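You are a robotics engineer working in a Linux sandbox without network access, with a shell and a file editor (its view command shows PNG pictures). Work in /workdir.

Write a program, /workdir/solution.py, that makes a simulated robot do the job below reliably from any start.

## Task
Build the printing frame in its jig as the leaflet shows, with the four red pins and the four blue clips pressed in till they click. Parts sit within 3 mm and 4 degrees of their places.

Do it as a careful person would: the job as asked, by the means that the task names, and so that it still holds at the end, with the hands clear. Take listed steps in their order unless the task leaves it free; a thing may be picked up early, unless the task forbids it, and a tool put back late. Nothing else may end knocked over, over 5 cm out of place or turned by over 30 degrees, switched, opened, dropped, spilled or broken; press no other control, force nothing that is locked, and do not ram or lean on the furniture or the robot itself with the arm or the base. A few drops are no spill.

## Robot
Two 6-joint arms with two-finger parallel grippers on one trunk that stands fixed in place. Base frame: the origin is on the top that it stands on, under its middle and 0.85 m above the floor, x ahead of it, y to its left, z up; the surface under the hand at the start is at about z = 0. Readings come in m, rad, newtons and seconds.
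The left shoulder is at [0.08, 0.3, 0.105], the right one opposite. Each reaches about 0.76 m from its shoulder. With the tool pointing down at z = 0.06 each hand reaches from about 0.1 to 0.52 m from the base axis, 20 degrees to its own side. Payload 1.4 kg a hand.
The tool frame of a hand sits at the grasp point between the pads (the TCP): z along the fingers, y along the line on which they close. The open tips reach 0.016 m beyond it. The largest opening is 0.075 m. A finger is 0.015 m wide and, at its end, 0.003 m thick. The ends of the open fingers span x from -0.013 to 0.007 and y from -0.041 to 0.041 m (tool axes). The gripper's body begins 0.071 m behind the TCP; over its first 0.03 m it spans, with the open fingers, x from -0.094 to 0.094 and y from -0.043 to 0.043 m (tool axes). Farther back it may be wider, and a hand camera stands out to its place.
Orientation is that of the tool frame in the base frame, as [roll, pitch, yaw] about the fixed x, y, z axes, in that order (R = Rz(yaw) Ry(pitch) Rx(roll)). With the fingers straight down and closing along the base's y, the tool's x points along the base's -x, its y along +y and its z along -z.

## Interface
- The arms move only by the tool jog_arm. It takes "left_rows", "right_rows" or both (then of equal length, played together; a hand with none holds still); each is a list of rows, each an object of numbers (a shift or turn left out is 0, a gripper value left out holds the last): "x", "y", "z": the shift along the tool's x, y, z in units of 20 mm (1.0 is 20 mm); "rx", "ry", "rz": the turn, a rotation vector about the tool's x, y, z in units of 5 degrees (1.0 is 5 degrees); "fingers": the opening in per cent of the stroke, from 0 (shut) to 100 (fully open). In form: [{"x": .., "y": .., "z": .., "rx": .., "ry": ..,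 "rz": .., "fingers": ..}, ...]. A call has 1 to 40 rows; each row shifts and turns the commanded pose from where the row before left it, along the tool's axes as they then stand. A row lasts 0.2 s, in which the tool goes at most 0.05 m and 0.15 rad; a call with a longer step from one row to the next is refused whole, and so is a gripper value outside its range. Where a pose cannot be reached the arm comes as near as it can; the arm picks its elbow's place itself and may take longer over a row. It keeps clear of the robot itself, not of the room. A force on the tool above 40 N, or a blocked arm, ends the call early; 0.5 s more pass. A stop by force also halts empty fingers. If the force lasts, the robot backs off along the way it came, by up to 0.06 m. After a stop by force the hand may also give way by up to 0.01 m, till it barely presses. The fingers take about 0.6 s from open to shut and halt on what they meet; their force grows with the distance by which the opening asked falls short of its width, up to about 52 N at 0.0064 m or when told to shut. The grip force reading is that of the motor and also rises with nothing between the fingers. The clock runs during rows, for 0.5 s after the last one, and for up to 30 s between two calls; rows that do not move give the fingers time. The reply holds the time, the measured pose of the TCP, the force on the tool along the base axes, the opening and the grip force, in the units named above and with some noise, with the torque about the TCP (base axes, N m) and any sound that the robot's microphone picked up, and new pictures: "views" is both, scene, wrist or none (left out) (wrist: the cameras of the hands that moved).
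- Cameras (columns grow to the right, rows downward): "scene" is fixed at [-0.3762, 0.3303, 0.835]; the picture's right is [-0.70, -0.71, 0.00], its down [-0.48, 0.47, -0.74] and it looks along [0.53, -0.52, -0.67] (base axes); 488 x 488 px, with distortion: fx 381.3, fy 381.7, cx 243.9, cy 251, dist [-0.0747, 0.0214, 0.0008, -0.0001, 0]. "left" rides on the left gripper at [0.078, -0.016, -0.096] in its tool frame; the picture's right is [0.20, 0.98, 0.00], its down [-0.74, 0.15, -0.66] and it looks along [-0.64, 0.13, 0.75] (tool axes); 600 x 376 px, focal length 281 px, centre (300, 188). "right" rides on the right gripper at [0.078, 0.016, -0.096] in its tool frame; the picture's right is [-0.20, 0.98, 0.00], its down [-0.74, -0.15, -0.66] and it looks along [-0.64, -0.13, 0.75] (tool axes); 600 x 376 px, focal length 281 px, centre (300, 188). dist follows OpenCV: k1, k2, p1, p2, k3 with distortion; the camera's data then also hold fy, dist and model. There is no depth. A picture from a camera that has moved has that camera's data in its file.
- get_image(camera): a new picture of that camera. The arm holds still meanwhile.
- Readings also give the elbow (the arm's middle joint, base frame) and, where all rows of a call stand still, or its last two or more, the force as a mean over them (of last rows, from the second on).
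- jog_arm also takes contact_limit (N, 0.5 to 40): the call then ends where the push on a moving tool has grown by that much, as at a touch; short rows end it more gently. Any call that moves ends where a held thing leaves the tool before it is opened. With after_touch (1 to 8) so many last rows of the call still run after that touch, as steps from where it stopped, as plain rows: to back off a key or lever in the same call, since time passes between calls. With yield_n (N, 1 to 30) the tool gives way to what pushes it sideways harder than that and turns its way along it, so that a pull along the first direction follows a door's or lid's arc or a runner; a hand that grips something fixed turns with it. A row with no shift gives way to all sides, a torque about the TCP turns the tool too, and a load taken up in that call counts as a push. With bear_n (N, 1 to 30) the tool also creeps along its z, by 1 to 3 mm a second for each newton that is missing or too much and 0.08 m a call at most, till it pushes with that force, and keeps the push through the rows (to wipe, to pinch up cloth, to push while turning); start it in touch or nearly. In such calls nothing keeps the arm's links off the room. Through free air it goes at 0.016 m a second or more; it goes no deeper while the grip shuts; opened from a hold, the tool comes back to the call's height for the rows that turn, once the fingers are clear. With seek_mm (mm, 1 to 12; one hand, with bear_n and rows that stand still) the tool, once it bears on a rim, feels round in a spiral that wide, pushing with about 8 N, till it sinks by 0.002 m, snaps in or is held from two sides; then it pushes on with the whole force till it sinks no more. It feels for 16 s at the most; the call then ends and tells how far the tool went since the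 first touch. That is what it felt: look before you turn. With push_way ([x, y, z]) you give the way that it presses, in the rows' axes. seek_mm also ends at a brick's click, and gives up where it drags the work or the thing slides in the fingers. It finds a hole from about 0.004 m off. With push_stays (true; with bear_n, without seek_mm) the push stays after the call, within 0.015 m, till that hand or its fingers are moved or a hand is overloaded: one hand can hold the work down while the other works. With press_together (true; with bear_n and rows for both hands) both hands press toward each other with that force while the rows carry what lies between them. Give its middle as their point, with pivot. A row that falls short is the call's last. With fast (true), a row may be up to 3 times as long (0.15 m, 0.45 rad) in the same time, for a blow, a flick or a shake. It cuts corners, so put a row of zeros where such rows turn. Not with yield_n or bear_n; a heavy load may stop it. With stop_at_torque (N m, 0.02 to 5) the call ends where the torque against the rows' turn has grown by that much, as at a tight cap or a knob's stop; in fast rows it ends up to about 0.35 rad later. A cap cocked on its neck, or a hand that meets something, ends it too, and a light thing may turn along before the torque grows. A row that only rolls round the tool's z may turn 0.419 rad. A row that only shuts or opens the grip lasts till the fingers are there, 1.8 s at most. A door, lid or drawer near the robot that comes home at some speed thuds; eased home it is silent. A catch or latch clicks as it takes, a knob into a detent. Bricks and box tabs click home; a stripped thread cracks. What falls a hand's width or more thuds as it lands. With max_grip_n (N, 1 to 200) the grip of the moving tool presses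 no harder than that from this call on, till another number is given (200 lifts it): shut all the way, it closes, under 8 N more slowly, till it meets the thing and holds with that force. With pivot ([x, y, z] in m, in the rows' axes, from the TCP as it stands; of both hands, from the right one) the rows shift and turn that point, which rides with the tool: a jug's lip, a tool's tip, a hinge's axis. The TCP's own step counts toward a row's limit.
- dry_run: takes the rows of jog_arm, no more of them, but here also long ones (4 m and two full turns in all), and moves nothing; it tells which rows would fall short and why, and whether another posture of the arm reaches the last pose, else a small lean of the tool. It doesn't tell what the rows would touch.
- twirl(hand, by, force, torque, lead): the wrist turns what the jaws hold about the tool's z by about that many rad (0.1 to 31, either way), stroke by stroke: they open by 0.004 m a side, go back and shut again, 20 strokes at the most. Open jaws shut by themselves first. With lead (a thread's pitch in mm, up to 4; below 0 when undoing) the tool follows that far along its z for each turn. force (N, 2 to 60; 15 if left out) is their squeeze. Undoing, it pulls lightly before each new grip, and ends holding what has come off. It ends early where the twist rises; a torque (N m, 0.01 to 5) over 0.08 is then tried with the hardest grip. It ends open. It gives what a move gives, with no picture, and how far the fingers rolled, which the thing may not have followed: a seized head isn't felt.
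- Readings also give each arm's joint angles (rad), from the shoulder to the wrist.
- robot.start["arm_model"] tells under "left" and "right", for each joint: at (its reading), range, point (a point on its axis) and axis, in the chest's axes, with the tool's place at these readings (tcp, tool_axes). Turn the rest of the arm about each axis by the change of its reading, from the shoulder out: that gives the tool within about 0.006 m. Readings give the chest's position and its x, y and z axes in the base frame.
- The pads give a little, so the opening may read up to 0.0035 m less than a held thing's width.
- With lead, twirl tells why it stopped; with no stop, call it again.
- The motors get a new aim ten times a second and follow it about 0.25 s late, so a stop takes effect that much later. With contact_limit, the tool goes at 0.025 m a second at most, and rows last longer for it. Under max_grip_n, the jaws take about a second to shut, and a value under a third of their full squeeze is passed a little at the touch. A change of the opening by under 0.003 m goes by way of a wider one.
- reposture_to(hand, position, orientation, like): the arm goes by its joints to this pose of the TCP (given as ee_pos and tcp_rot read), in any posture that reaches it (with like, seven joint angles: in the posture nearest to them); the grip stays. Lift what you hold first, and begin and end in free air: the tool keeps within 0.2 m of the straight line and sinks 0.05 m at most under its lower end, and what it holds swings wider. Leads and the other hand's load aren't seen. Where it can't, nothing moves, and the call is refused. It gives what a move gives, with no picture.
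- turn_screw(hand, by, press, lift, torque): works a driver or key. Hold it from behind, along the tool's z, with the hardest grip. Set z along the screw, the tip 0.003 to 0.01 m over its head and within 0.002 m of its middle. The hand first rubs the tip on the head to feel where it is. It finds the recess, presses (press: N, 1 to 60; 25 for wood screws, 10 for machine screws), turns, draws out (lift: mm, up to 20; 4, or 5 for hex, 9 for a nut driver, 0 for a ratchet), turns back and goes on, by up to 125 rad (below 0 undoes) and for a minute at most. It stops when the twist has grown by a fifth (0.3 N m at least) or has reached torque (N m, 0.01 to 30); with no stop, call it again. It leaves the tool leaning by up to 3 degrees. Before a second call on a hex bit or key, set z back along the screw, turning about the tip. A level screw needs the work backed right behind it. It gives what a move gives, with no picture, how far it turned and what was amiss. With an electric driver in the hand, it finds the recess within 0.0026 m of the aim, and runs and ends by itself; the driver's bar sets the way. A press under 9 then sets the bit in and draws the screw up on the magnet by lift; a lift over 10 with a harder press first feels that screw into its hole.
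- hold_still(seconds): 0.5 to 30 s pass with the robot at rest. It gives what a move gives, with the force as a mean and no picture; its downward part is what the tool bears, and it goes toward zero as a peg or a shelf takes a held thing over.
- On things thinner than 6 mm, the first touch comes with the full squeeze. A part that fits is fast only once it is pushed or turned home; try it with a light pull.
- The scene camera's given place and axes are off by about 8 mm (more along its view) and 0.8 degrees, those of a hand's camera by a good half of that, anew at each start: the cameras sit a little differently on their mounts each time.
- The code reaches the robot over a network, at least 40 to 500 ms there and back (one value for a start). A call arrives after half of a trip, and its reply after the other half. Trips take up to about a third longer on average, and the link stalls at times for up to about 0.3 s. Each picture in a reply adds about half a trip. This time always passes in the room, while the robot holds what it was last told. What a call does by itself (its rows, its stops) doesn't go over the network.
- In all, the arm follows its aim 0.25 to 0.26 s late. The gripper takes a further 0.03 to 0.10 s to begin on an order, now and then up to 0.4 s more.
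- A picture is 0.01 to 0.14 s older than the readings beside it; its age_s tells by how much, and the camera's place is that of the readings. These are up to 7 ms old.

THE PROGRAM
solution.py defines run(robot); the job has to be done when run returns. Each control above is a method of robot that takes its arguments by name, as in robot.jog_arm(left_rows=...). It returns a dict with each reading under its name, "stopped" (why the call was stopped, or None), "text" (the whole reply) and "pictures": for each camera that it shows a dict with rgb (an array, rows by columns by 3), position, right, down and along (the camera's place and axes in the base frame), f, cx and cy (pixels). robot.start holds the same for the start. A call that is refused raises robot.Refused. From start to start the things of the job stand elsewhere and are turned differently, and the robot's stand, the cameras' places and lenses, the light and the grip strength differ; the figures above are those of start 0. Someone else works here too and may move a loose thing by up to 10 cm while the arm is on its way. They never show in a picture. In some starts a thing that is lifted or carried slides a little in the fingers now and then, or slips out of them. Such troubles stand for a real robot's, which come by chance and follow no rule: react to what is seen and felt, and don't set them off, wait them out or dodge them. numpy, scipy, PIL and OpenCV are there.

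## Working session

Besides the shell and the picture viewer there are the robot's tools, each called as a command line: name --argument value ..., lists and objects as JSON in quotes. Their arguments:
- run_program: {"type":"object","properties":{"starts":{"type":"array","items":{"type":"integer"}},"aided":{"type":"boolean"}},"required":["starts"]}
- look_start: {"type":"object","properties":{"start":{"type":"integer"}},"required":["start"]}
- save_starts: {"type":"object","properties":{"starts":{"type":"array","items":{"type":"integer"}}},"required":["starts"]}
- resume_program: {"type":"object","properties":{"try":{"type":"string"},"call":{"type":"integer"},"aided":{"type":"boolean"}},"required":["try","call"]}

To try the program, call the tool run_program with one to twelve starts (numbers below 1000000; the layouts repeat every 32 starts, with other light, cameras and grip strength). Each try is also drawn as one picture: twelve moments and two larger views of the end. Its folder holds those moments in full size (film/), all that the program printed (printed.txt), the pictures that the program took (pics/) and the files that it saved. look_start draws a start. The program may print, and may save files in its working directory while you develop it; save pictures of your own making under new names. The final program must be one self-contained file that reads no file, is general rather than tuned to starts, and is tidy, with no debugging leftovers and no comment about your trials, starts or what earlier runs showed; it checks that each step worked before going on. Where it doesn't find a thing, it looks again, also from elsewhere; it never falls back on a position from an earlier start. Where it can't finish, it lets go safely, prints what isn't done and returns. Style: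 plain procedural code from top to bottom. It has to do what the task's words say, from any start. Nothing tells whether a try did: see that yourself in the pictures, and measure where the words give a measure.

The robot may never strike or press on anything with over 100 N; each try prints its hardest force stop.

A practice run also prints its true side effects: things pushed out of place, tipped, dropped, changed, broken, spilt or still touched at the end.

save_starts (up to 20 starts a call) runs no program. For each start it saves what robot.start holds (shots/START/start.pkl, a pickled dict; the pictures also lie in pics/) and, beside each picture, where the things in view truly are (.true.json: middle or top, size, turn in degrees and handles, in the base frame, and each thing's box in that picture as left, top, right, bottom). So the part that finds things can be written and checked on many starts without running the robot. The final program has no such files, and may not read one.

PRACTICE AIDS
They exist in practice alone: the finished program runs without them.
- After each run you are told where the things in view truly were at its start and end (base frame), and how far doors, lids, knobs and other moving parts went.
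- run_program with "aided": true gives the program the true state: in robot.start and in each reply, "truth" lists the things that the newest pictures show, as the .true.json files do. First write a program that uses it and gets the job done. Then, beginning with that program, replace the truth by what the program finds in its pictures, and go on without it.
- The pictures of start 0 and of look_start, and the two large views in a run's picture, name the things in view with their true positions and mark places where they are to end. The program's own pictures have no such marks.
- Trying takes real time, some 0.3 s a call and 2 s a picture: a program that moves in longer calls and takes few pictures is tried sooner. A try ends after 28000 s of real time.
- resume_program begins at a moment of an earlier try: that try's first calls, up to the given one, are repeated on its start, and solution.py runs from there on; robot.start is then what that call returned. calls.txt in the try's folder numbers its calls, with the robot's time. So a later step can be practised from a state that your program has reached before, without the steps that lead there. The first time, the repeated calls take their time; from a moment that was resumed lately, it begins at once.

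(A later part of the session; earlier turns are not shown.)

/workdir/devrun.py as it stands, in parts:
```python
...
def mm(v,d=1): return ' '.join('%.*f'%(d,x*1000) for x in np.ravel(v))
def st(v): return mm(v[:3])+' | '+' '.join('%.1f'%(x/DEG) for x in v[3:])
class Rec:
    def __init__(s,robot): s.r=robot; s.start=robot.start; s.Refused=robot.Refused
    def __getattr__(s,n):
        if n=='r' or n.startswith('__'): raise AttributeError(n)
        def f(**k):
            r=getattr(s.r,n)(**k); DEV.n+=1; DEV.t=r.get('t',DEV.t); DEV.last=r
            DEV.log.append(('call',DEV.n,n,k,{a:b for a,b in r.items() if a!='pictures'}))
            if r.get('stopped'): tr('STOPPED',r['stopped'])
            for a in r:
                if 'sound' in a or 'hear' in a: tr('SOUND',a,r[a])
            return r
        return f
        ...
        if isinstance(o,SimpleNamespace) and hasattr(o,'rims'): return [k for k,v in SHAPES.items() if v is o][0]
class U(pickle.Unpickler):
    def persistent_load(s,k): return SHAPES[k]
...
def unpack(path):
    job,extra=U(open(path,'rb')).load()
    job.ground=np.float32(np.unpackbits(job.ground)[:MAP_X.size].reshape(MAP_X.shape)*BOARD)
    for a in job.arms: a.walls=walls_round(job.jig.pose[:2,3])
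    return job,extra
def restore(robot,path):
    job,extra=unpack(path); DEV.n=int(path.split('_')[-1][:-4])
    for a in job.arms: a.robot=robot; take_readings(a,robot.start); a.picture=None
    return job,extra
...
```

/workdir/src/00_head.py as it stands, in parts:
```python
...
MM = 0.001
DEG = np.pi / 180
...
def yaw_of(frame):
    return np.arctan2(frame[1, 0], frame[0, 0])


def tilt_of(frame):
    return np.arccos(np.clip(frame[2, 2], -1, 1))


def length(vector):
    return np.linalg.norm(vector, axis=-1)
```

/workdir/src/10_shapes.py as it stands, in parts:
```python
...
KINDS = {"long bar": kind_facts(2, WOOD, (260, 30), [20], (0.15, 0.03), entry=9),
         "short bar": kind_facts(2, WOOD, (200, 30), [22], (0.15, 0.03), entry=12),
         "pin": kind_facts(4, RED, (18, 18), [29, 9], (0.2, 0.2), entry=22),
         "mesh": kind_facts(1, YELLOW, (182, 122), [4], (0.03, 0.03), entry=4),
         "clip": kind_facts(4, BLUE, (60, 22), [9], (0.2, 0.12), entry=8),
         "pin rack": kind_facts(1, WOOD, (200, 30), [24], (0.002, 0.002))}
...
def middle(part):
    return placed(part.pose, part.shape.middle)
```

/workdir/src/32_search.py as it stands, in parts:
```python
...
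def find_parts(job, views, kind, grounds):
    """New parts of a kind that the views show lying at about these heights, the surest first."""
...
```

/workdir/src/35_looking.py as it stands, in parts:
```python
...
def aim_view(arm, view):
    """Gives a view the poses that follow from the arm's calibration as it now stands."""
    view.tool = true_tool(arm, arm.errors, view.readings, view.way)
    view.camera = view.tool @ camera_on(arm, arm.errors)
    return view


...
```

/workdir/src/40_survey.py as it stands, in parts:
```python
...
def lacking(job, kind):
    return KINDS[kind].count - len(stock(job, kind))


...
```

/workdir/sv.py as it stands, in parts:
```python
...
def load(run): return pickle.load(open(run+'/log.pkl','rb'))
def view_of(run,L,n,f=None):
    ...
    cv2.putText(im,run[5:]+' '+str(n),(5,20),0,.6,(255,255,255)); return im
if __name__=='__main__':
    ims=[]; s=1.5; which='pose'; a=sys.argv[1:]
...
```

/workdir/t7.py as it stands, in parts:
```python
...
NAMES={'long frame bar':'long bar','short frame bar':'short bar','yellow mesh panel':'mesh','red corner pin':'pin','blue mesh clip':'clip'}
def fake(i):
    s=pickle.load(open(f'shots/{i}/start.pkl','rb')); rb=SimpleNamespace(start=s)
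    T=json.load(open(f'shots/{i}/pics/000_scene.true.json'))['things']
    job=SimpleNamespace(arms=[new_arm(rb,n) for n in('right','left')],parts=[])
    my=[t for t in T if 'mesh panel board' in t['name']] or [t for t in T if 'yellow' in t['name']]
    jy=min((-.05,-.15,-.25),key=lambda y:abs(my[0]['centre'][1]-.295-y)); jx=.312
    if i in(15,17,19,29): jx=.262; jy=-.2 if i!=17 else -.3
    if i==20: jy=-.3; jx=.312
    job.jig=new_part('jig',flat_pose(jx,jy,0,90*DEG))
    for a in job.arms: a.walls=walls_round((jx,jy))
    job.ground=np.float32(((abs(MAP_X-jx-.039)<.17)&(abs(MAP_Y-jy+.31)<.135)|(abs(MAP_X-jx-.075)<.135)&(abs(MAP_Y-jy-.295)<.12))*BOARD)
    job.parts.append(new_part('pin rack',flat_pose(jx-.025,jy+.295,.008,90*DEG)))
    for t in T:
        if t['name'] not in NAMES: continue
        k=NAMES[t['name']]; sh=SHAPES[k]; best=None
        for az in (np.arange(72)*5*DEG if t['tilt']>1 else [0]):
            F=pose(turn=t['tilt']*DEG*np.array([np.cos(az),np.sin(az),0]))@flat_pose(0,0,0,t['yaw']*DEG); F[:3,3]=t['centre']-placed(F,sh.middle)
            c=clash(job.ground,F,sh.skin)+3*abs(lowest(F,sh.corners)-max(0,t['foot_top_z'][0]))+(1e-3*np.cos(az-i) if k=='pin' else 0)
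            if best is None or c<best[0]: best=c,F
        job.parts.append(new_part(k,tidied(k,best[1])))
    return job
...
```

run_program --starts '[35,37,38,40,45,49,52,54,58,61]' --aided true

```text
start 35: the program ran to its end; ended at 496 s after 109 calls; force stops 0; side effects: none; picture: runs/013_start35/film.png
truly, at the start (base frame, m): long frame bar middle [0.313, -0.563, 0.024], turned 90.0 degrees; short frame bar middle [0.415, -0.355, 0.02], turned -180.0 degrees; long frame bar middle [0.263, -0.46, 0.024], turned 90.0 degrees; short frame bar middle [0.525, -0.412, 0.02], turned 178.0 degrees; yellow mesh panel middle [0.427, 0.145, 0.016], turned -90.0 degrees; red corner pin middle [0.219, 0.219, 0.009], turned 178.0 degrees; blue mesh clip middle [0.548, -0.558, 0.006], turned -124.0 degrees; red corner pin middle [0.531, 0.129, 0.017], turned -22.0 degrees; blue mesh clip middle [0.076, -0.485, 0.005], turned 150.0 degrees; red corner pin middle [0.178, 0.258, 0.017], turned -31.0 degrees; blue mesh clip middle [0.457, -0.606, 0.011], turned 154.0 degrees; red corner pin middle [0.131, -0.133, 0.017], turned -161.0 degrees; blue mesh clip middle [0.6, -0.468, 0.005], turned 25.0 degrees; mesh panel board middle [0.387, 0.145, 0.016], turned -90.0 degrees; front panel of the first station middle [0.127, -0.782, 0.0], its own corners [[0.088, -0.624, 0.0], [0.084, -0.925, 0.0], [0.19, -0.949, 0.0], [0.202, -0.63, 0.0]], 100% lying open; sample screen middle [0.425, 0.47, 0.013], turned -90.0 degrees
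truly, at the end (base frame, m): long frame bar middle [0.313, -0.563, 0.024], turned 90.0 degrees; short frame bar middle [0.415, -0.355, 0.02], turned -180.0 degrees; long frame bar middle [0.263, -0.46, 0.024], turned 90.0 degrees; short frame bar middle [0.525, -0.412, 0.02], turned 178.0 degrees; yellow mesh panel middle [0.427, 0.145, 0.016], turned -90.0 degrees; red corner pin middle [0.219, 0.219, 0.009], turned 178.0 degrees; blue mesh clip middle [0.548, -0.558, 0.006], turned -124.0 degrees; red corner pin middle [0.531, 0.129, 0.017], turned -22.0 degrees; blue mesh clip middle [0.076, -0.485, 0.005], turned 150.0 degrees; blue mesh clip middle [0.457, -0.606, 0.011], turned 154.0 degrees; red corner pin middle [0.131, -0.133, 0.017], turned -161.0 degrees; blue mesh clip middle [0.6, -0.468, 0.005], turned 25.0 degrees; dotted fabric panel middle [0.605, -0.633, 0.0], its own corners [[0.539, -0.495, 0.0], [0.537, -0.766, 0.0], [0.647, -0.772, 0.0], [0.647, -0.501, 0.0]], 100% lying open; frame bar board middle [0.351, -0.46, 0.004], turned -90.0 degrees; back panel of the first station middle [0.446, -0.801, 0.0], its own corners [[0.406, -0.648, 0.0], [0.403, -0.944, 0.0], [0.508, -0.961, 0.0], [0.517, -0.657, 0.0]], 100% lying open; small squeegee middle [0.237, 0.47, 0.034], turned -90.0 degrees
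truly, parts that move: first near wing screw turns from 0 (shut) to 180 (open) degrees: 0 at the start, 0 to 0 on the way, 0 at the end

start 37: the simulator could not run this start; take another

start 38: the program crashed; ended at 58 s after 25 calls; force stops 0; side effects: none; picture: runs/013_start38/film.png
truly, at the start (base frame, m): long frame bar middle [0.151, -0.619, 0.02], turned 100.0 degrees; short frame bar middle [0.402, -0.451, 0.02], turned 10.0 degrees; long frame bar middle [0.263, -0.56, 0.024], turned 90.0 degrees; short frame bar middle [0.415, -0.519, 0.02], turned 0.0 degrees; yellow mesh panel middle [0.427, 0.045, 0.016], turned -90.0 degrees; red corner pin middle [0.32, 0.038, 0.025], turned 116.0 degrees; blue mesh clip middle [0.324, -0.66, 0.013], turned -175.0 degrees; red corner pin middle [0.241, 0.142, 0.017], turned 2.0 degrees; blue mesh clip middle [0.584, -0.607, 0.006], turned -77.0 degrees; red corner pin middle [0.201, 0.041, 0.017], turned -116.0 degrees; blue mesh clip middle [0.356, -0.717, 0.01], turned -99.0 degrees; red corner pin middle [0.491, -0.109, 0.017], turned 80.0 degrees; blue mesh clip middle [0.531, -0.712, 0.01], turned 132.0 degrees; sample screen middle [0.425, 0.37, 0.013], turned -90.0 degrees; small squeegee middle [0.237, 0.37, 0.034], turned -90.0 degrees; frame bar board middle [0.351, -0.56, 0.004], turned -90.0 degrees
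truly, at the end (base frame, m): long frame bar middle [0.151, -0.619, 0.02], turned 100.0 degrees; short frame bar middle [0.402, -0.451, 0.02], turned 10.0 degrees; long frame bar middle [0.263, -0.56, 0.024], turned 90.0 degrees; short frame bar middle [0.415, -0.519, 0.02], turned 0.0 degrees; yellow mesh panel middle [0.427, 0.045, 0.016], turned -90.0 degrees; red corner pin middle [0.32, 0.038, 0.025], turned 116.0 degrees; blue mesh clip middle [0.324, -0.66, 0.013], turned -175.0 degrees; blue mesh clip middle [0.584, -0.607, 0.006], turned -77.0 degrees; blue mesh clip middle [0.356, -0.717, 0.01], turned -99.0 degrees; red corner pin middle [0.491, -0.109, 0.017], turned 80.0 degrees; blue mesh clip middle [0.531, -0.712, 0.01], turned 132.0 degrees; frame bar board middle [0.351, -0.56, 0.004], turned -90.0 degrees; small squeegee middle [0.237, 0.37, 0.034], turned -90.0 degrees; frame jig middle [0.312, -0.25, 0.013], turned -90.0 degrees; sample screen middle [0.425, 0.37, 0.013], turned -90.0 degrees; fabric panel middle [0.67, -0.442, 0.0], its own corners [[0.527, -0.489, 0.0], [0.816, -0.479, 0.0], [0.812, -0.369, 0.0], [0.523, -0.379, 0.0]], 100% lying open
Traceback (most recent call last):
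  File "solution.py", line 1523, in run
    job=new_job(robot); survey(job); checkpoint(job,'survey')
                        ~~~~~~^^^^^
  File "solution.py", line 1498, in g
    r=f(*a,**k); after(r,*a,**k); return r
  File "solution.py", line 1090, in survey
    views.append(look_over(job, wants, arm))
                 ~~~~~~~~~^^^^^^^^^^^^^^^^^
  File "solution.py", line 1069, in look_over
    travel(arm, tools[best], opening=0, picture=True)
    ~~~~~~^^^^^^^^^^^^^^^^^^^^^^^^^^^^^^^^^^^^^^^^^^^
  File "solution.py", line 567, in travel
    must(arm, drive(arm, path + line(arm, tool_at(arm, end), tool), **options))
              ~~~~~^^^^^^^^^^^^^^^^^^^^^^^^^^^^^^^^^^^^^^^^^^^^^^^^^^^^^^^^^^^
  File "solution.py", line 1498, in g
    r=f(*a,**k); after(r,*a,**k); return r
  File "solution.py", line 482, in drive
    done = send(arm, aims[1:], **options)
  File "solution.py", line 461, in send
    take_readings(arm, arm.robot.jog_arm(**{arm.name + "_rows": rows[first:first + 40]}, views=views, **options))
                       ~~~~~~~~~~~~~~~~~^^^^^^^^^^^^^^^^^^^^^^^^^^^^^^^^^^^^^^^^^^^^^^^^^^^^^^^^^^^^^^^^^^^^^^^^
  File "solution.py", line 1466, in f
    r=getattr(s.r,n)(**k); DEV.n+=1; DEV.t=r.get('t',DEV.t); DEV.last=r
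Refused: row 1 steps farther than a row can; nothing moved

start 40: the simulator could not run this start; take another

start 45: the program ran to its end; ended at 397 s after 94 calls; force stops 0; side effects: none; picture: runs/013_start45/film.png
truly, at the start (base frame, m): long frame bar middle [0.131, -0.514, 0.021], turned 60.0 degrees; short frame bar middle [0.415, -0.355, 0.02], turned -180.0 degrees; long frame bar middle [0.263, -0.46, 0.024], turned 90.0 degrees; short frame bar middle [0.415, -0.419, 0.02], turned 0.0 degrees; yellow mesh panel middle [0.405, 0.119, 0.016], turned -93.0 degrees; red corner pin middle [0.245, 0.219, 0.012], turned 165.0 degrees; blue mesh clip middle [0.312, -0.621, 0.01], turned -86.0 degrees; red corner pin middle [0.247, 0.073, 0.017], turned -107.0 degrees; blue mesh clip middle [0.445, -0.625, 0.005], turned -49.0 degrees; red corner pin middle [0.169, 0.025, 0.017], turned -78.0 degrees; blue mesh clip middle [0.531, -0.598, 0.011], turned -65.0 degrees; red corner pin middle [0.233, 0.113, 0.017], turned 134.0 degrees; blue mesh clip middle [0.54, -0.493, 0.01], turned 46.0 degrees; mesh panel board middle [0.387, 0.145, 0.016], turned -90.0 degrees; sample screen middle [0.425, 0.47, 0.013], turned -90.0 degrees; frame bar board middle [0.351, -0.46, 0.004], turned -90.0 degrees
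truly, at the end (base frame, m): long frame bar middle [0.131, -0.514, 0.021], turned 60.0 degrees; short frame bar middle [0.415, -0.355, 0.02], turned -180.0 degrees; long frame bar middle [0.263, -0.46, 0.024], turned 90.0 degrees; short frame bar middle [0.415, -0.419, 0.02], turned 0.0 degrees; yellow mesh panel middle [0.405, 0.119, 0.016], turned -93.0 degrees; red corner pin middle [0.245, 0.219, 0.012], turned 165.0 degrees; blue mesh clip middle [0.312, -0.621, 0.01], turned -86.0 degrees; red corner pin middle [0.247, 0.073, 0.017], turned -107.0 degrees; blue mesh clip middle [0.445, -0.625, 0.005], turned -49.0 degrees; red corner pin middle [0.169, 0.025, 0.017], turned -78.0 degrees; blue mesh clip middle [0.531, -0.598, 0.011], turned -65.0 degrees; red corner pin middle [0.233, 0.113, 0.017], turned 134.0 degrees; blue mesh clip middle [0.54, -0.493, 0.01], turned 46.0 degrees; dotted fabric panel middle [0.605, -0.633, 0.0], its own corners [[0.539, -0.495, 0.0], [0.537, -0.766, 0.0], [0.647, -0.772, 0.0], [0.647, -0.501, 0.0]], 100% lying open; back panel of the first station middle [0.446, -0.801, 0.0], its own corners [[0.406, -0.648, 0.0], [0.403, -0.944, 0.0], [0.508, -0.961, 0.0], [0.517, -0.657, 0.0]], 100% lying open; frame bar board middle [0.351, -0.46, 0.004], turned -90.0 degrees

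start 49: the program ran to its end; ended at 438 s after 101 calls; force stops 0; side effects: none; picture: runs/013_start49/film.png
truly, at the start (base frame, m): long frame bar middle [0.161, -0.61, 0.024], turned -90.0 degrees; short frame bar middle [0.353, -0.502, 0.02], turned -176.0 degrees; long frame bar middle [0.213, -0.61, 0.024], turned 90.0 degrees; short frame bar middle [0.447, -0.578, 0.02], turned 175.0 degrees; yellow mesh panel middle [0.373, 0.001, 0.016], turned 4.0 degrees; red corner pin middle [0.2, 0.008, 0.012], turned 55.0 degrees; blue mesh clip middle [0.086, -0.617, 0.005], turned 144.0 degrees; red corner pin middle [0.146, -0.032, 0.017], turned 151.0 degrees; blue mesh clip middle [0.341, -0.754, 0.011], turned 130.0 degrees; red corner pin middle [0.355, -0.125, 0.025], turned -38.0 degrees; blue mesh clip middle [0.534, -0.68, 0.006], turned 95.0 degrees; red corner pin middle [0.409, -0.204, 0.017], turned 15.0 degrees; blue mesh clip middle [0.455, -0.653, 0.013], turned 90.0 degrees; sample screen middle [0.375, 0.32, 0.013], turned -90.0 degrees; frame bar board middle [0.301, -0.61, 0.004], turned -90.0 degrees; small squeegee middle [0.187, 0.32, 0.034], turned -90.0 degrees
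truly, at the end (base frame, m): long frame bar middle [0.161, -0.61, 0.024], turned -90.0 degrees; short frame bar middle [0.353, -0.502, 0.02], turned -176.0 degrees; long frame bar middle [0.213, -0.61, 0.024], turned 90.0 degrees; short frame bar middle [0.447, -0.578, 0.02], turned 175.0 degrees; yellow mesh panel middle [0.373, 0.001, 0.016], turned 4.0 degrees; red corner pin middle [0.2, 0.008, 0.012], turned 55.0 degrees; blue mesh clip middle [0.086, -0.617, 0.005], turned 144.0 degrees; red corner pin middle [0.146, -0.032, 0.017], turned 151.0 degrees; blue mesh clip middle [0.341, -0.754, 0.011], turned 130.0 degrees; red corner pin middle [0.375, -0.101, 0.017], turned -40.0 degrees; blue mesh clip middle [0.534, -0.68, 0.006], turned 95.0 degrees; blue mesh clip middle [0.455, -0.653, 0.013], turned 90.0 degrees; frame bar board middle [0.301, -0.61, 0.004], turned -90.0 degrees; back panel of the first station middle [0.396, -0.951, 0.0], its own corners [[0.356, -0.798, 0.0], [0.353, -1.094, 0.0], [0.458, -1.111, 0.0], [0.467, -0.807, 0.0]], 100% lying open; middle panel of the first station middle [0.24, -0.947, 0.0], its own corners [[0.2, -0.791, 0.0], [0.197, -1.09, 0.0], [0.301, -1.11, 0.0], [0.314, -0.8, 0.0]], 100% lying open; dotted fabric panel middle [0.555, -0.783, 0.0], its own corners [[0.489, -0.645, 0.0], [0.487, -0.916, 0.0], [0.597, -0.922, 0.0], [0.597, -0.651, 0.0]], 100% lying open

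start 52: the simulator could not run this start; take another

start 54: the program ran to its end; ended at 487 s after 106 calls; force stops 0; side effects: none; picture: runs/013_start54/film.png
truly, at the start (base frame, m): long frame bar middle [0.211, -0.36, 0.024], turned -90.0 degrees; short frame bar middle [0.415, -0.255, 0.02], turned -180.0 degrees; long frame bar middle [0.263, -0.36, 0.024], turned 90.0 degrees; short frame bar middle [0.438, -0.506, 0.017], turned -180.0 degrees; yellow mesh panel middle [0.431, 0.246, 0.016], turned -90.0 degrees; red corner pin middle [0.33, 0.345, 0.025], turned -72.0 degrees; blue mesh clip middle [0.466, -0.386, 0.013], turned 100.0 degrees; red corner pin middle [0.128, -0.016, 0.017], turned 24.0 degrees; blue mesh clip middle [0.399, -0.4, 0.013], turned -174.0 degrees; red corner pin middle [0.249, 0.176, 0.017], turned 112.0 degrees; blue mesh clip middle [0.576, -0.363, 0.005], turned 165.0 degrees; blue mesh clip middle [0.503, -0.456, 0.013], turned -2.0 degrees; mesh panel board middle [0.391, 0.246, 0.016], turned -90.0 degrees; frame bar board middle [0.351, -0.36, 0.004], turned -90.0 degrees; frame jig middle [0.312, -0.05, 0.013], turned -90.0 degrees; sample screen middle [0.425, 0.57, 0.013], turned -90.0 degrees
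truly, at the end (base frame, m): long frame bar middle [0.211, -0.36, 0.024], turned -90.0 degrees; short frame bar middle [0.415, -0.255, 0.02], turned -180.0 degrees; long frame bar middle [0.263, -0.36, 0.024], turned 90.0 degrees; short frame bar middle [0.438, -0.506, 0.017], turned -180.0 degrees; yellow mesh panel middle [0.431, 0.246, 0.016], turned -90.0 degrees; red corner pin middle [0.33, 0.345, 0.025], turned -72.0 degrees; blue mesh clip middle [0.466, -0.386, 0.013], turned 100.0 degrees; red corner pin middle [0.128, -0.016, 0.017], turned 24.0 degrees; blue mesh clip middle [0.399, -0.4, 0.013], turned -174.0 degrees; red corner pin middle [0.249, 0.176, 0.017], turned 112.0 degrees; blue mesh clip middle [0.576, -0.363, 0.005], turned 165.0 degrees; red corner pin middle [0.493, 0.015, 0.017], turned 56.0 degrees; blue mesh clip middle [0.503, -0.456, 0.013], turned -2.0 degrees; frame bar board middle [0.351, -0.36, 0.004], turned -90.0 degrees; back panel of the first station middle [0.446, -0.701, 0.0], its own corners [[0.406, -0.548, 0.0], [0.403, -0.844, 0.0], [0.508, -0.861, 0.0], [0.517, -0.557, 0.0]], 100% lying open; middle panel of the first station middle [0.29, -0.697, 0.0], its own corners [[0.25, -0.541, 0.0], [0.247, -0.84, 0.0], [0.351, -0.86, 0.0], [0.364, -0.55, 0.0]], 100% lying open

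start 58: the simulator could not run this start; take another

start 61: the program ran to its end; ended at 471 s after 110 calls; force stops 0; side effects: none; picture: runs/013_start61/film.png
truly, at the start (base frame, m): long frame bar middle [0.088, -0.574, 0.016], turned 89.0 degrees; short frame bar middle [0.463, -0.182, 0.012], turned 84.0 degrees; long frame bar middle [0.188, -0.624, 0.024], turned 108.0 degrees; short frame bar middle [0.35, -0.437, 0.02], turned 37.0 degrees; yellow mesh panel middle [0.399, 0.092, 0.016], turned -93.0 degrees; red corner pin middle [0.164, -0.008, 0.017], turned -162.0 degrees; blue mesh clip middle [0.3, -0.652, 0.012], turned -115.0 degrees; red corner pin middle [0.173, 0.178, 0.017], turned -112.0 degrees; blue mesh clip middle [0.454, -0.566, 0.013], turned 72.0 degrees; red corner pin middle [0.257, 0.212, 0.025], turned 165.0 degrees; blue mesh clip middle [0.483, -0.642, 0.01], turned 111.0 degrees; red corner pin middle [0.211, -0.013, 0.025], turned 46.0 degrees; blue mesh clip middle [0.525, -0.521, 0.005], turned -96.0 degrees; sample screen middle [0.375, 0.42, 0.013], turned -90.0 degrees; frame bar board middle [0.301, -0.51, 0.004], turned -90.0 degrees; mesh panel board middle [0.337, 0.095, 0.016], turned -90.0 degrees
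truly, at the end (base frame, m): long frame bar middle [0.088, -0.574, 0.016], turned 89.0 degrees; short frame bar middle [0.463, -0.182, 0.012], turned 84.0 degrees; long frame bar middle [0.188, -0.624, 0.024], turned 108.0 degrees; short frame bar middle [0.35, -0.437, 0.02], turned 37.0 degrees; yellow mesh panel middle [0.399, 0.092, 0.016], turned -93.0 degrees; red corner pin middle [0.164, -0.008, 0.017], turned -162.0 degrees; blue mesh clip middle [0.3, -0.652, 0.012], turned -115.0 degrees; red corner pin middle [0.173, 0.178, 0.017], turned -112.0 degrees; red corner pin middle [0.257, 0.212, 0.025], turned 165.0 degrees; red corner pin middle [0.211, -0.013, 0.025], turned 46.0 degrees; frame bar board middle [0.301, -0.51, 0.004], turned -90.0 degrees; middle panel of the first station middle [0.24, -0.847, 0.0], its own corners [[0.2, -0.691, 0.0], [0.197, -0.99, 0.0], [0.301, -1.01, 0.0], [0.314, -0.7, 0.0]], 100% lying open; small squeegee middle [0.187, 0.42, 0.034], turned -90.0 degrees; back panel of the first station middle [0.396, -0.851, 0.0], its own corners [[0.356, -0.698, 0.0], [0.353, -0.994, 0.0], [0.458, -1.011, 0.0], [0.467, -0.707, 0.0]], 100% lying open; dotted fabric panel middle [0.555, -0.683, 0.0], its own corners [[0.489, -0.545, 0.0], [0.487, -0.816, 0.0], [0.597, -0.822, 0.0], [0.597, -0.551, 0.0]], 100% lying open; front panel of the first station middle [0.077, -0.832, 0.0], its own corners [[0.038, -0.674, 0.0], [0.034, -0.975, 0.0], [0.14, -0.999, 0.0], [0.152, -0.68, 0.0]], 100% lying open
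```

```bash
cd /workdir && export OMP_NUM_THREADS=1; ls runs/013_start37 runs/013_start40 2>&1 | head; tail -4 runs/013_start38/trace.txt | cut -c1-200; free -m | head -2
cat > ev.py <<'E'
from sv import *
import json,time
from t7 import NAMES
src=open('devrun.py').read(); exec(src[src.index('class U('):src.index('def restore')]); exec(src[src.index('def mm('):src.index('class Rec')])
def true_parts(n):
    T=json.load(open(f'shots/{n%32}/pics/000_scene.true.json'))['things']
    return [(NAMES[t['name']],np.array(t['centre']),t['yaw'],t['tilt']) for t in T if t['name'] in NAMES]
def survey_views(run,job,L,upto):
    V=[]
    for e in L:
        if e[0]=='view' and e[1]<=upto:
            v=view_of(run,L,e[1]); V.append(aim_view(job.arms[e[2]=='left'],v))
    return V
def first_ck(run): return sorted(glob.glob(run+'/ck_*.pkl'),key=lambda f:int(f.split('_')[-1][:-4]))[0]
def compare(run,parts):
    T=true_parts(int(run.split('start')[1])); D=[]
    for k,c,y,t in T:
        c2=[p for p in parts if p.kind==k]
        D.append(min([(length(middle(p)-c),i,p) for i,p in enumerate(c2)] or [(9,0,None)]))
    off=np.median([middle(p)-c for (d,_,p),(k,c,y,t) in zip(D,T) if d<.03],0); o=[]; used=[]
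    for (d,_,p),(k,c,y,t) in zip(D,T):
        if d>.03: o.append('MISS %s %s t%d'%(k,c[:2],t)); continue
        used.append(id(p)); e=middle(p)-c-off; dy=((yaw_of(p.pose)/DEG-y+180)%360-180) if 'bar' in k else 0; dt=tilt_of(p.pose)/DEG-t
        if length(e)>.005 or abs(dy)>3 or abs(dt)>5: o.append('OFF %s %s e %s yaw %.0f tilt %.0f/%d'%(k,c[:2],mm(e,0),dy,dt+t,t))
    o+=['EXTRA %s %s'%(p.kind,middle(p)) for p in parts if id(p) not in used and p.kind!='pin rack']
    if not [p for p in parts if p.kind=='pin rack']: o.append('NO RACK')
    print(run[5:],'off',mm(off,0),*o,sep='\n   ')
if __name__=='__main__':
    for run in sys.argv[2:]:
        ck=first_ck(run); job,_=unpack(ck)
        if sys.argv[1]=='redo':
            L=load(run); V=survey_views(run,job,L,int(ck.split('_')[-1][:-4])); job.parts=[]; t=time.process_time()
            for kind in KINDS: job.parts+=find_parts(job,V,kind,[4*MM])[:lacking(job,kind)]
            print(len(V),'views %.0fs'%(time.process_time()-t))
        compare(run,job.parts)
E
python3 ev.py no runs/013_start{35,45,49,54,61}; for s in 35 45 49 54 61; do grep 'fit\|NO' runs/013_start$s/trace.txt | cut -d' ' -f5- | sed 's/fit //;s/pic //' | paste - - ; done
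```

```text
runs/013_start37:
pics
printed.txt
solution.py
trace.txt

runs/013_start40:
pics
printed.txt
solution.py
19 47s   drive r 13 err -53.3 -5.4 -4.2 | 6.3 -5.8 7.4 dq -107 131 -89 37 -163 4 bias 25 -25 25 -25 25 -25 way +-+-+-
20 54s   drive r 28 err 43.4 -7.6 -23.0 | -0.4 8.7 4.7 dq -17 60 -162 99 -154 68 bias 25 -25 25 -25 25 -25 way -+----
22 56s   drive r 37 err -216.2 4.5 -242.7 | -120.6 5.9 118.6 dq -45 -40 -30 419 -1546 -3394 bias 25 18 25 -25 25 25 way +++-++
24 58s   drive r 28 err -1.2 68.7 -44.1 | -99.0 -17.5 116.5 dq 797 265 -326 278 -1524 -2648 bias -25 -25 25 -25 25 25 way --+-++
               total        used        free      shared  buff/cache   available
Mem:            3984         349        3661          13         193        3635
013_start35
   off
   -7 -6 -0
   MISS short bar [ 0.415 -0.355] t0
   OFF mesh [0.427 0.145] e 7 0 -2 yaw 0 tilt 1/0
   OFF pin [0.219 0.219] e 8 2 1 yaw 0 tilt 91/91
   MISS pin [0.531 0.129] t0
   MISS pin [0.178 0.258] t180
013_start45
   off
   18 -5 -1
   MISS short bar [ 0.415 -0.355] t0
   MISS mesh [0.405 0.119] t0
   MISS pin [0.245 0.219] t53
   OFF pin [0.169 0.025] e 5 2 3 yaw 0 tilt 0/0
   OFF pin [0.233 0.113] e 4 4 0 yaw 0 tilt 0/0
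013_start49
   off
   -10 -7 -1
   MISS long bar [ 0.213 -0.61 ] t0
   MISS pin [ 0.146 -0.032] t0
013_start54
   off
   -11 3 -2
   MISS long bar [ 0.211 -0.36 ] t0
   MISS short bar [ 0.415 -0.255] t0
   OFF pin [ 0.128 -0.016] e -2 -1 2 yaw 0 tilt 5/0
013_start61
   off
   -4 -4 -1
   MISS short bar [ 0.463 -0.182] t0
   OFF mesh [0.399 0.092] e 7 -0 -2 yaw 0 tilt 0/0
   OFF pin [ 0.164 -0.008] e 6 2 0 yaw 0 tilt 0/0
   OFF pin [0.173 0.178] e 7 5 -0 yaw 0 tilt 0/0
   OFF pin [0.257 0.212] e 5 5 -5 yaw 0 tilt 0/0
   OFF pin [ 0.211 -0.013] e 6 1 -0 yaw 0 tilt 0/0
pin 60 q0.96/52 -0.1 -1.0 0.2 | 5.2 -0.3 -0.0	mesh 65 q0.84/131 -0.3 -1.1 1.0 | 0.1 -0.1 0.0
pin 72 q0.94/38 0.0 1.0 0.4 | 0.8 -0.9 0.1	short bar 77 q0.92/223 -0.2 1.0 2.0 | 1.5 0.2 -0.1
long bar 82 q0.90/219 -1.1 0.7 -0.8 | 1.8 0.0 0.1	clip 87 q0.98/137 0.3 -0.6 2.9 | -2.1 -0.1 -0.1
clip 93 q0.95/135 0.3 -0.9 -0.7 | -0.6 -0.2 0.1	clip 99 q0.90/144 -1.1 -0.6 0.7 | -0.8 0.3 -0.1
long bar 104 q0.73/183 0.0 1.6 -0.9 | 3.6 0.4 0.3	clip 109 q0.92/131 -0.8 -1.3 0.2 | -0.4 0.3 0.3
pin 52 q0.98/37 -3.2 -1.5 -0.3 | -0.7 -1.4 0.0	pin 57 q0.91/37 -2.5 0.2 -0.2 | 0.1 -1.5 -0.1
pin 62 q1.00/36 -4.9 0.1 -2.1 | -0.7 -0.9 -0.1	short bar 69 q0.95/226 0.9 0.6 1.6 | 0.5 -0.4 -0.0
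long bar 74 q0.84/215 -0.8 0.9 0.8 | 1.9 0.3 0.1	clip 79 q0.97/157 1.4 -1.9 0.6 | 0.0 0.4 -0.6
long bar 84 q0.85/213 -0.3 -0.1 -0.1 | 2.0 0.2 -0.0	clip
clip 89 q0.97/138 -2.3 -0.4 1.0 | 0.2 0.4 -0.1	clip 94 q0.93/131 -1.9 -0.5 -0.3 | -1.0 0.1 -0.1
pin 56 q0.88/33 0.4 1.8 0.4 | -2.1 -1.3 0.1	mesh 61 q0.88/172 -3.1 0.4 -0.2 | 0.4 0.3 0.0
pin 66 q0.04/1 0.4 2.9 0.3 | -0.5 3.9 -0.0	pin 71 q1.00/37 0.1 1.4 -0.2 | 0.2 -0.9 0.1
short bar 76 q0.97/257 -1.0 0.9 0.3 | 0.6 -0.1 -0.2	short bar 81 q0.95/247 -1.3 0.3 0.1 | 0.4 0.0 -0.1
long bar 86 q0.84/210 0.1 -0.2 0.6 | 0.5 -0.4 0.1	clip 91 q0.99/142 1.0 0.0 -2.6 | -1.1 -0.4 -0.0
clip 96 q0.91/129 -0.6 0.1 1.1 | -0.9 0.6 -0.0	clip
clip 101 q0.96/135 -0.6 -0.4 -0.1 | -1.1 0.1 -0.0	
pin 54 q0.91/33 0.0 -0.5 0.3 | 1.2 0.4 -0.1	mesh 59 q0.80/132 -0.6 0.6 -0.4 | 0.0 -0.2 -0.0
pin 64 q0.94/33 -0.3 -0.2 -0.0 | -0.1 0.2 0.0	pin 69 q1.00/46 1.3 -0.1 0.3 | -0.4 -1.2 -0.1
pin 74 q0.96/36 -0.2 0.4 0.1 | -3.7 -0.2 -0.0	long bar 81 q0.85/226 -2.3 0.4 -0.1 | 2.6 0.5 0.2
clip 86 q0.93/132 -0.6 0.2 0.9 | 0.7 -0.2 -0.4	clip 91 q1.00/143 -1.0 0.6 0.0 | 0.5 0.5 -0.1
clip 96 q0.97/137 0.6 0.1 0.1 | 0.4 0.0 -0.1	clip 101 q0.97/139 0.4 -0.5 -1.2 | -2.0 0.2 -0.3
short bar 106 q0.96/256 -0.5 -1.1 1.1 | 0.7 -0.2 0.1	
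pin 57 q0.84/34 3.2 -0.5 3.3 | 0.1 0.8 -0.2	pin 62 q0.98/36 -0.6 -2.9 0.7 | -0.8 -0.2 -0.1
mesh 67 q0.75/128 1.6 0.4 0.8 | 0.3 -1.0 0.6	pin 74 q0.82/37 -0.4 0.9 0.5 | 0.4 -0.7 -0.1
pin 79 q0.93/38 -0.3 -0.2 0.5 | 0.5 -0.6 0.1	short bar 84 q0.99/240 -0.7 -1.1 -0.3 | 0.2 0.3 -0.1
clip 89 q0.99/141 -1.1 -0.1 -1.8 | 1.3 0.8 -0.1	clip 94 q0.99/142 -0.0 0.2 0.1 | -1.9 -0.4 -0.1
long bar 100 q0.84/207 -0.4 1.3 -0.2 | 2.8 0.2 0.2	long bar 105 q0.84/208 0.1 0.4 -0.0 | 2.3 -0.2 0.2
clip	clip 110 q0.97/139 -0.7 -0.2 0.6 | 0.3 0.4 -0.2
```

```bash
cd /workdir && ls -la && wc -l src/*.py
```

```text
total 248
drwxr-xr-x  9 agent agent  4096 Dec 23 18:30 .
drwxr-xr-x 22 root  root   4096 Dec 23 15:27 ..
drwxr-xr-x  2 agent agent  4096 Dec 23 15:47 __pycache__
-rw-r--r--  1 agent agent  2158 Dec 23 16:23 ba2.py
-rw-r--r--  1 agent agent   236 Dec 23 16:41 build.py
-rw-r--r--  1 agent agent  2540 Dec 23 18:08 dbg.py
-rw-r--r--  1 agent agent  3207 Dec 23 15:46 dev.py
-rw-r--r--  1 agent agent  4244 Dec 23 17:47 devrun.py
-rw-r--r--  1 agent agent  1496 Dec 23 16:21 errm.py
-rw-r--r--  1 agent agent  3047 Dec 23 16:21 errm2.py
-rw-r--r--  1 agent agent  2045 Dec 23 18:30 ev.py
-rw-r--r--  1 agent agent  1131 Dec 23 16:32 g1.pkl
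-rw-r--r--  1 agent agent  1466 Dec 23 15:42 kin.py
-rw-r--r--  1 agent agent   696 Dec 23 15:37 lay.py
-rw-r--r--  1 agent agent  1610 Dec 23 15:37 lay2.py
-rw-r--r--  1 agent agent   645 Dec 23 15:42 mont.py
-rw-r--r--  1 agent agent  1365 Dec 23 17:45 o1.txt
-rw-r--r--  1 agent agent  1332 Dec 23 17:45 o2.txt
-rw-r--r--  1 agent agent  1608 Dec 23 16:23 ortho.py
drwxr-xr-x  2 agent agent  4096 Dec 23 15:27 pics
drwxr-xr-x 30 agent agent  4096 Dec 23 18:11 runs
-rw-r--r--  1 agent agent  4332 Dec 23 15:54 sfm.py
drwxr-xr-x 34 agent agent  4096 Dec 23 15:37 shots
-rw-r--r--  1 agent agent 75637 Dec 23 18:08 solution.py
drwxr-xr-x  2 agent agent  4096 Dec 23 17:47 src
drwxr-xr-x  3 agent agent  4096 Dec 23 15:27 start0
-rw-r--r--  1 agent agent  1981 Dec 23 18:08 sv.py
-rw-r--r--  1 agent agent  1653 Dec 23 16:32 t1.py
-rw-r--r--  1 agent agent   784 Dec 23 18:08 t10.py
-rw-r--r--  1 agent agent   225 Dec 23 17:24 t2.py
-rw-r--r--  1 agent agent  1236 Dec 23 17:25 t3.py
-rw-r--r--  1 agent agent   372 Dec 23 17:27 t4.py
-rw-r--r--  1 agent agent  2647 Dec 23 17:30 t5.py
-rw-r--r--  1 agent agent   979 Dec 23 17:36 t6.py
-rw-r--r--  1 agent agent  2943 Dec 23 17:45 t7.py
-rw-r--r--  1 agent agent   297 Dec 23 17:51 t8.py
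-rw-r--r--  1 agent agent   622 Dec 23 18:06 t9.py
drwxr-xr-x  2 agent agent  4096 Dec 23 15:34 v
-rw-r--r--  1 agent agent  1133 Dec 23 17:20 x1.py
-rw-r--r--  1 agent agent   860 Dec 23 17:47 x2.py
-rw-r--r--  1 agent agent   853 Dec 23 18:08 x3.py
   76 src/00_head.py
  154 src/10_shapes.py
  134 src/20_arms.py
   35 src/22_room.py
  174 src/25_motion.py
  149 src/30_edges.py
  153 src/32_search.py
  153 src/35_looking.py
   63 src/40_survey.py
  195 src/50_plans.py
  135 src/60_handling.py
    8 src/80_run.py
 1429 total
```

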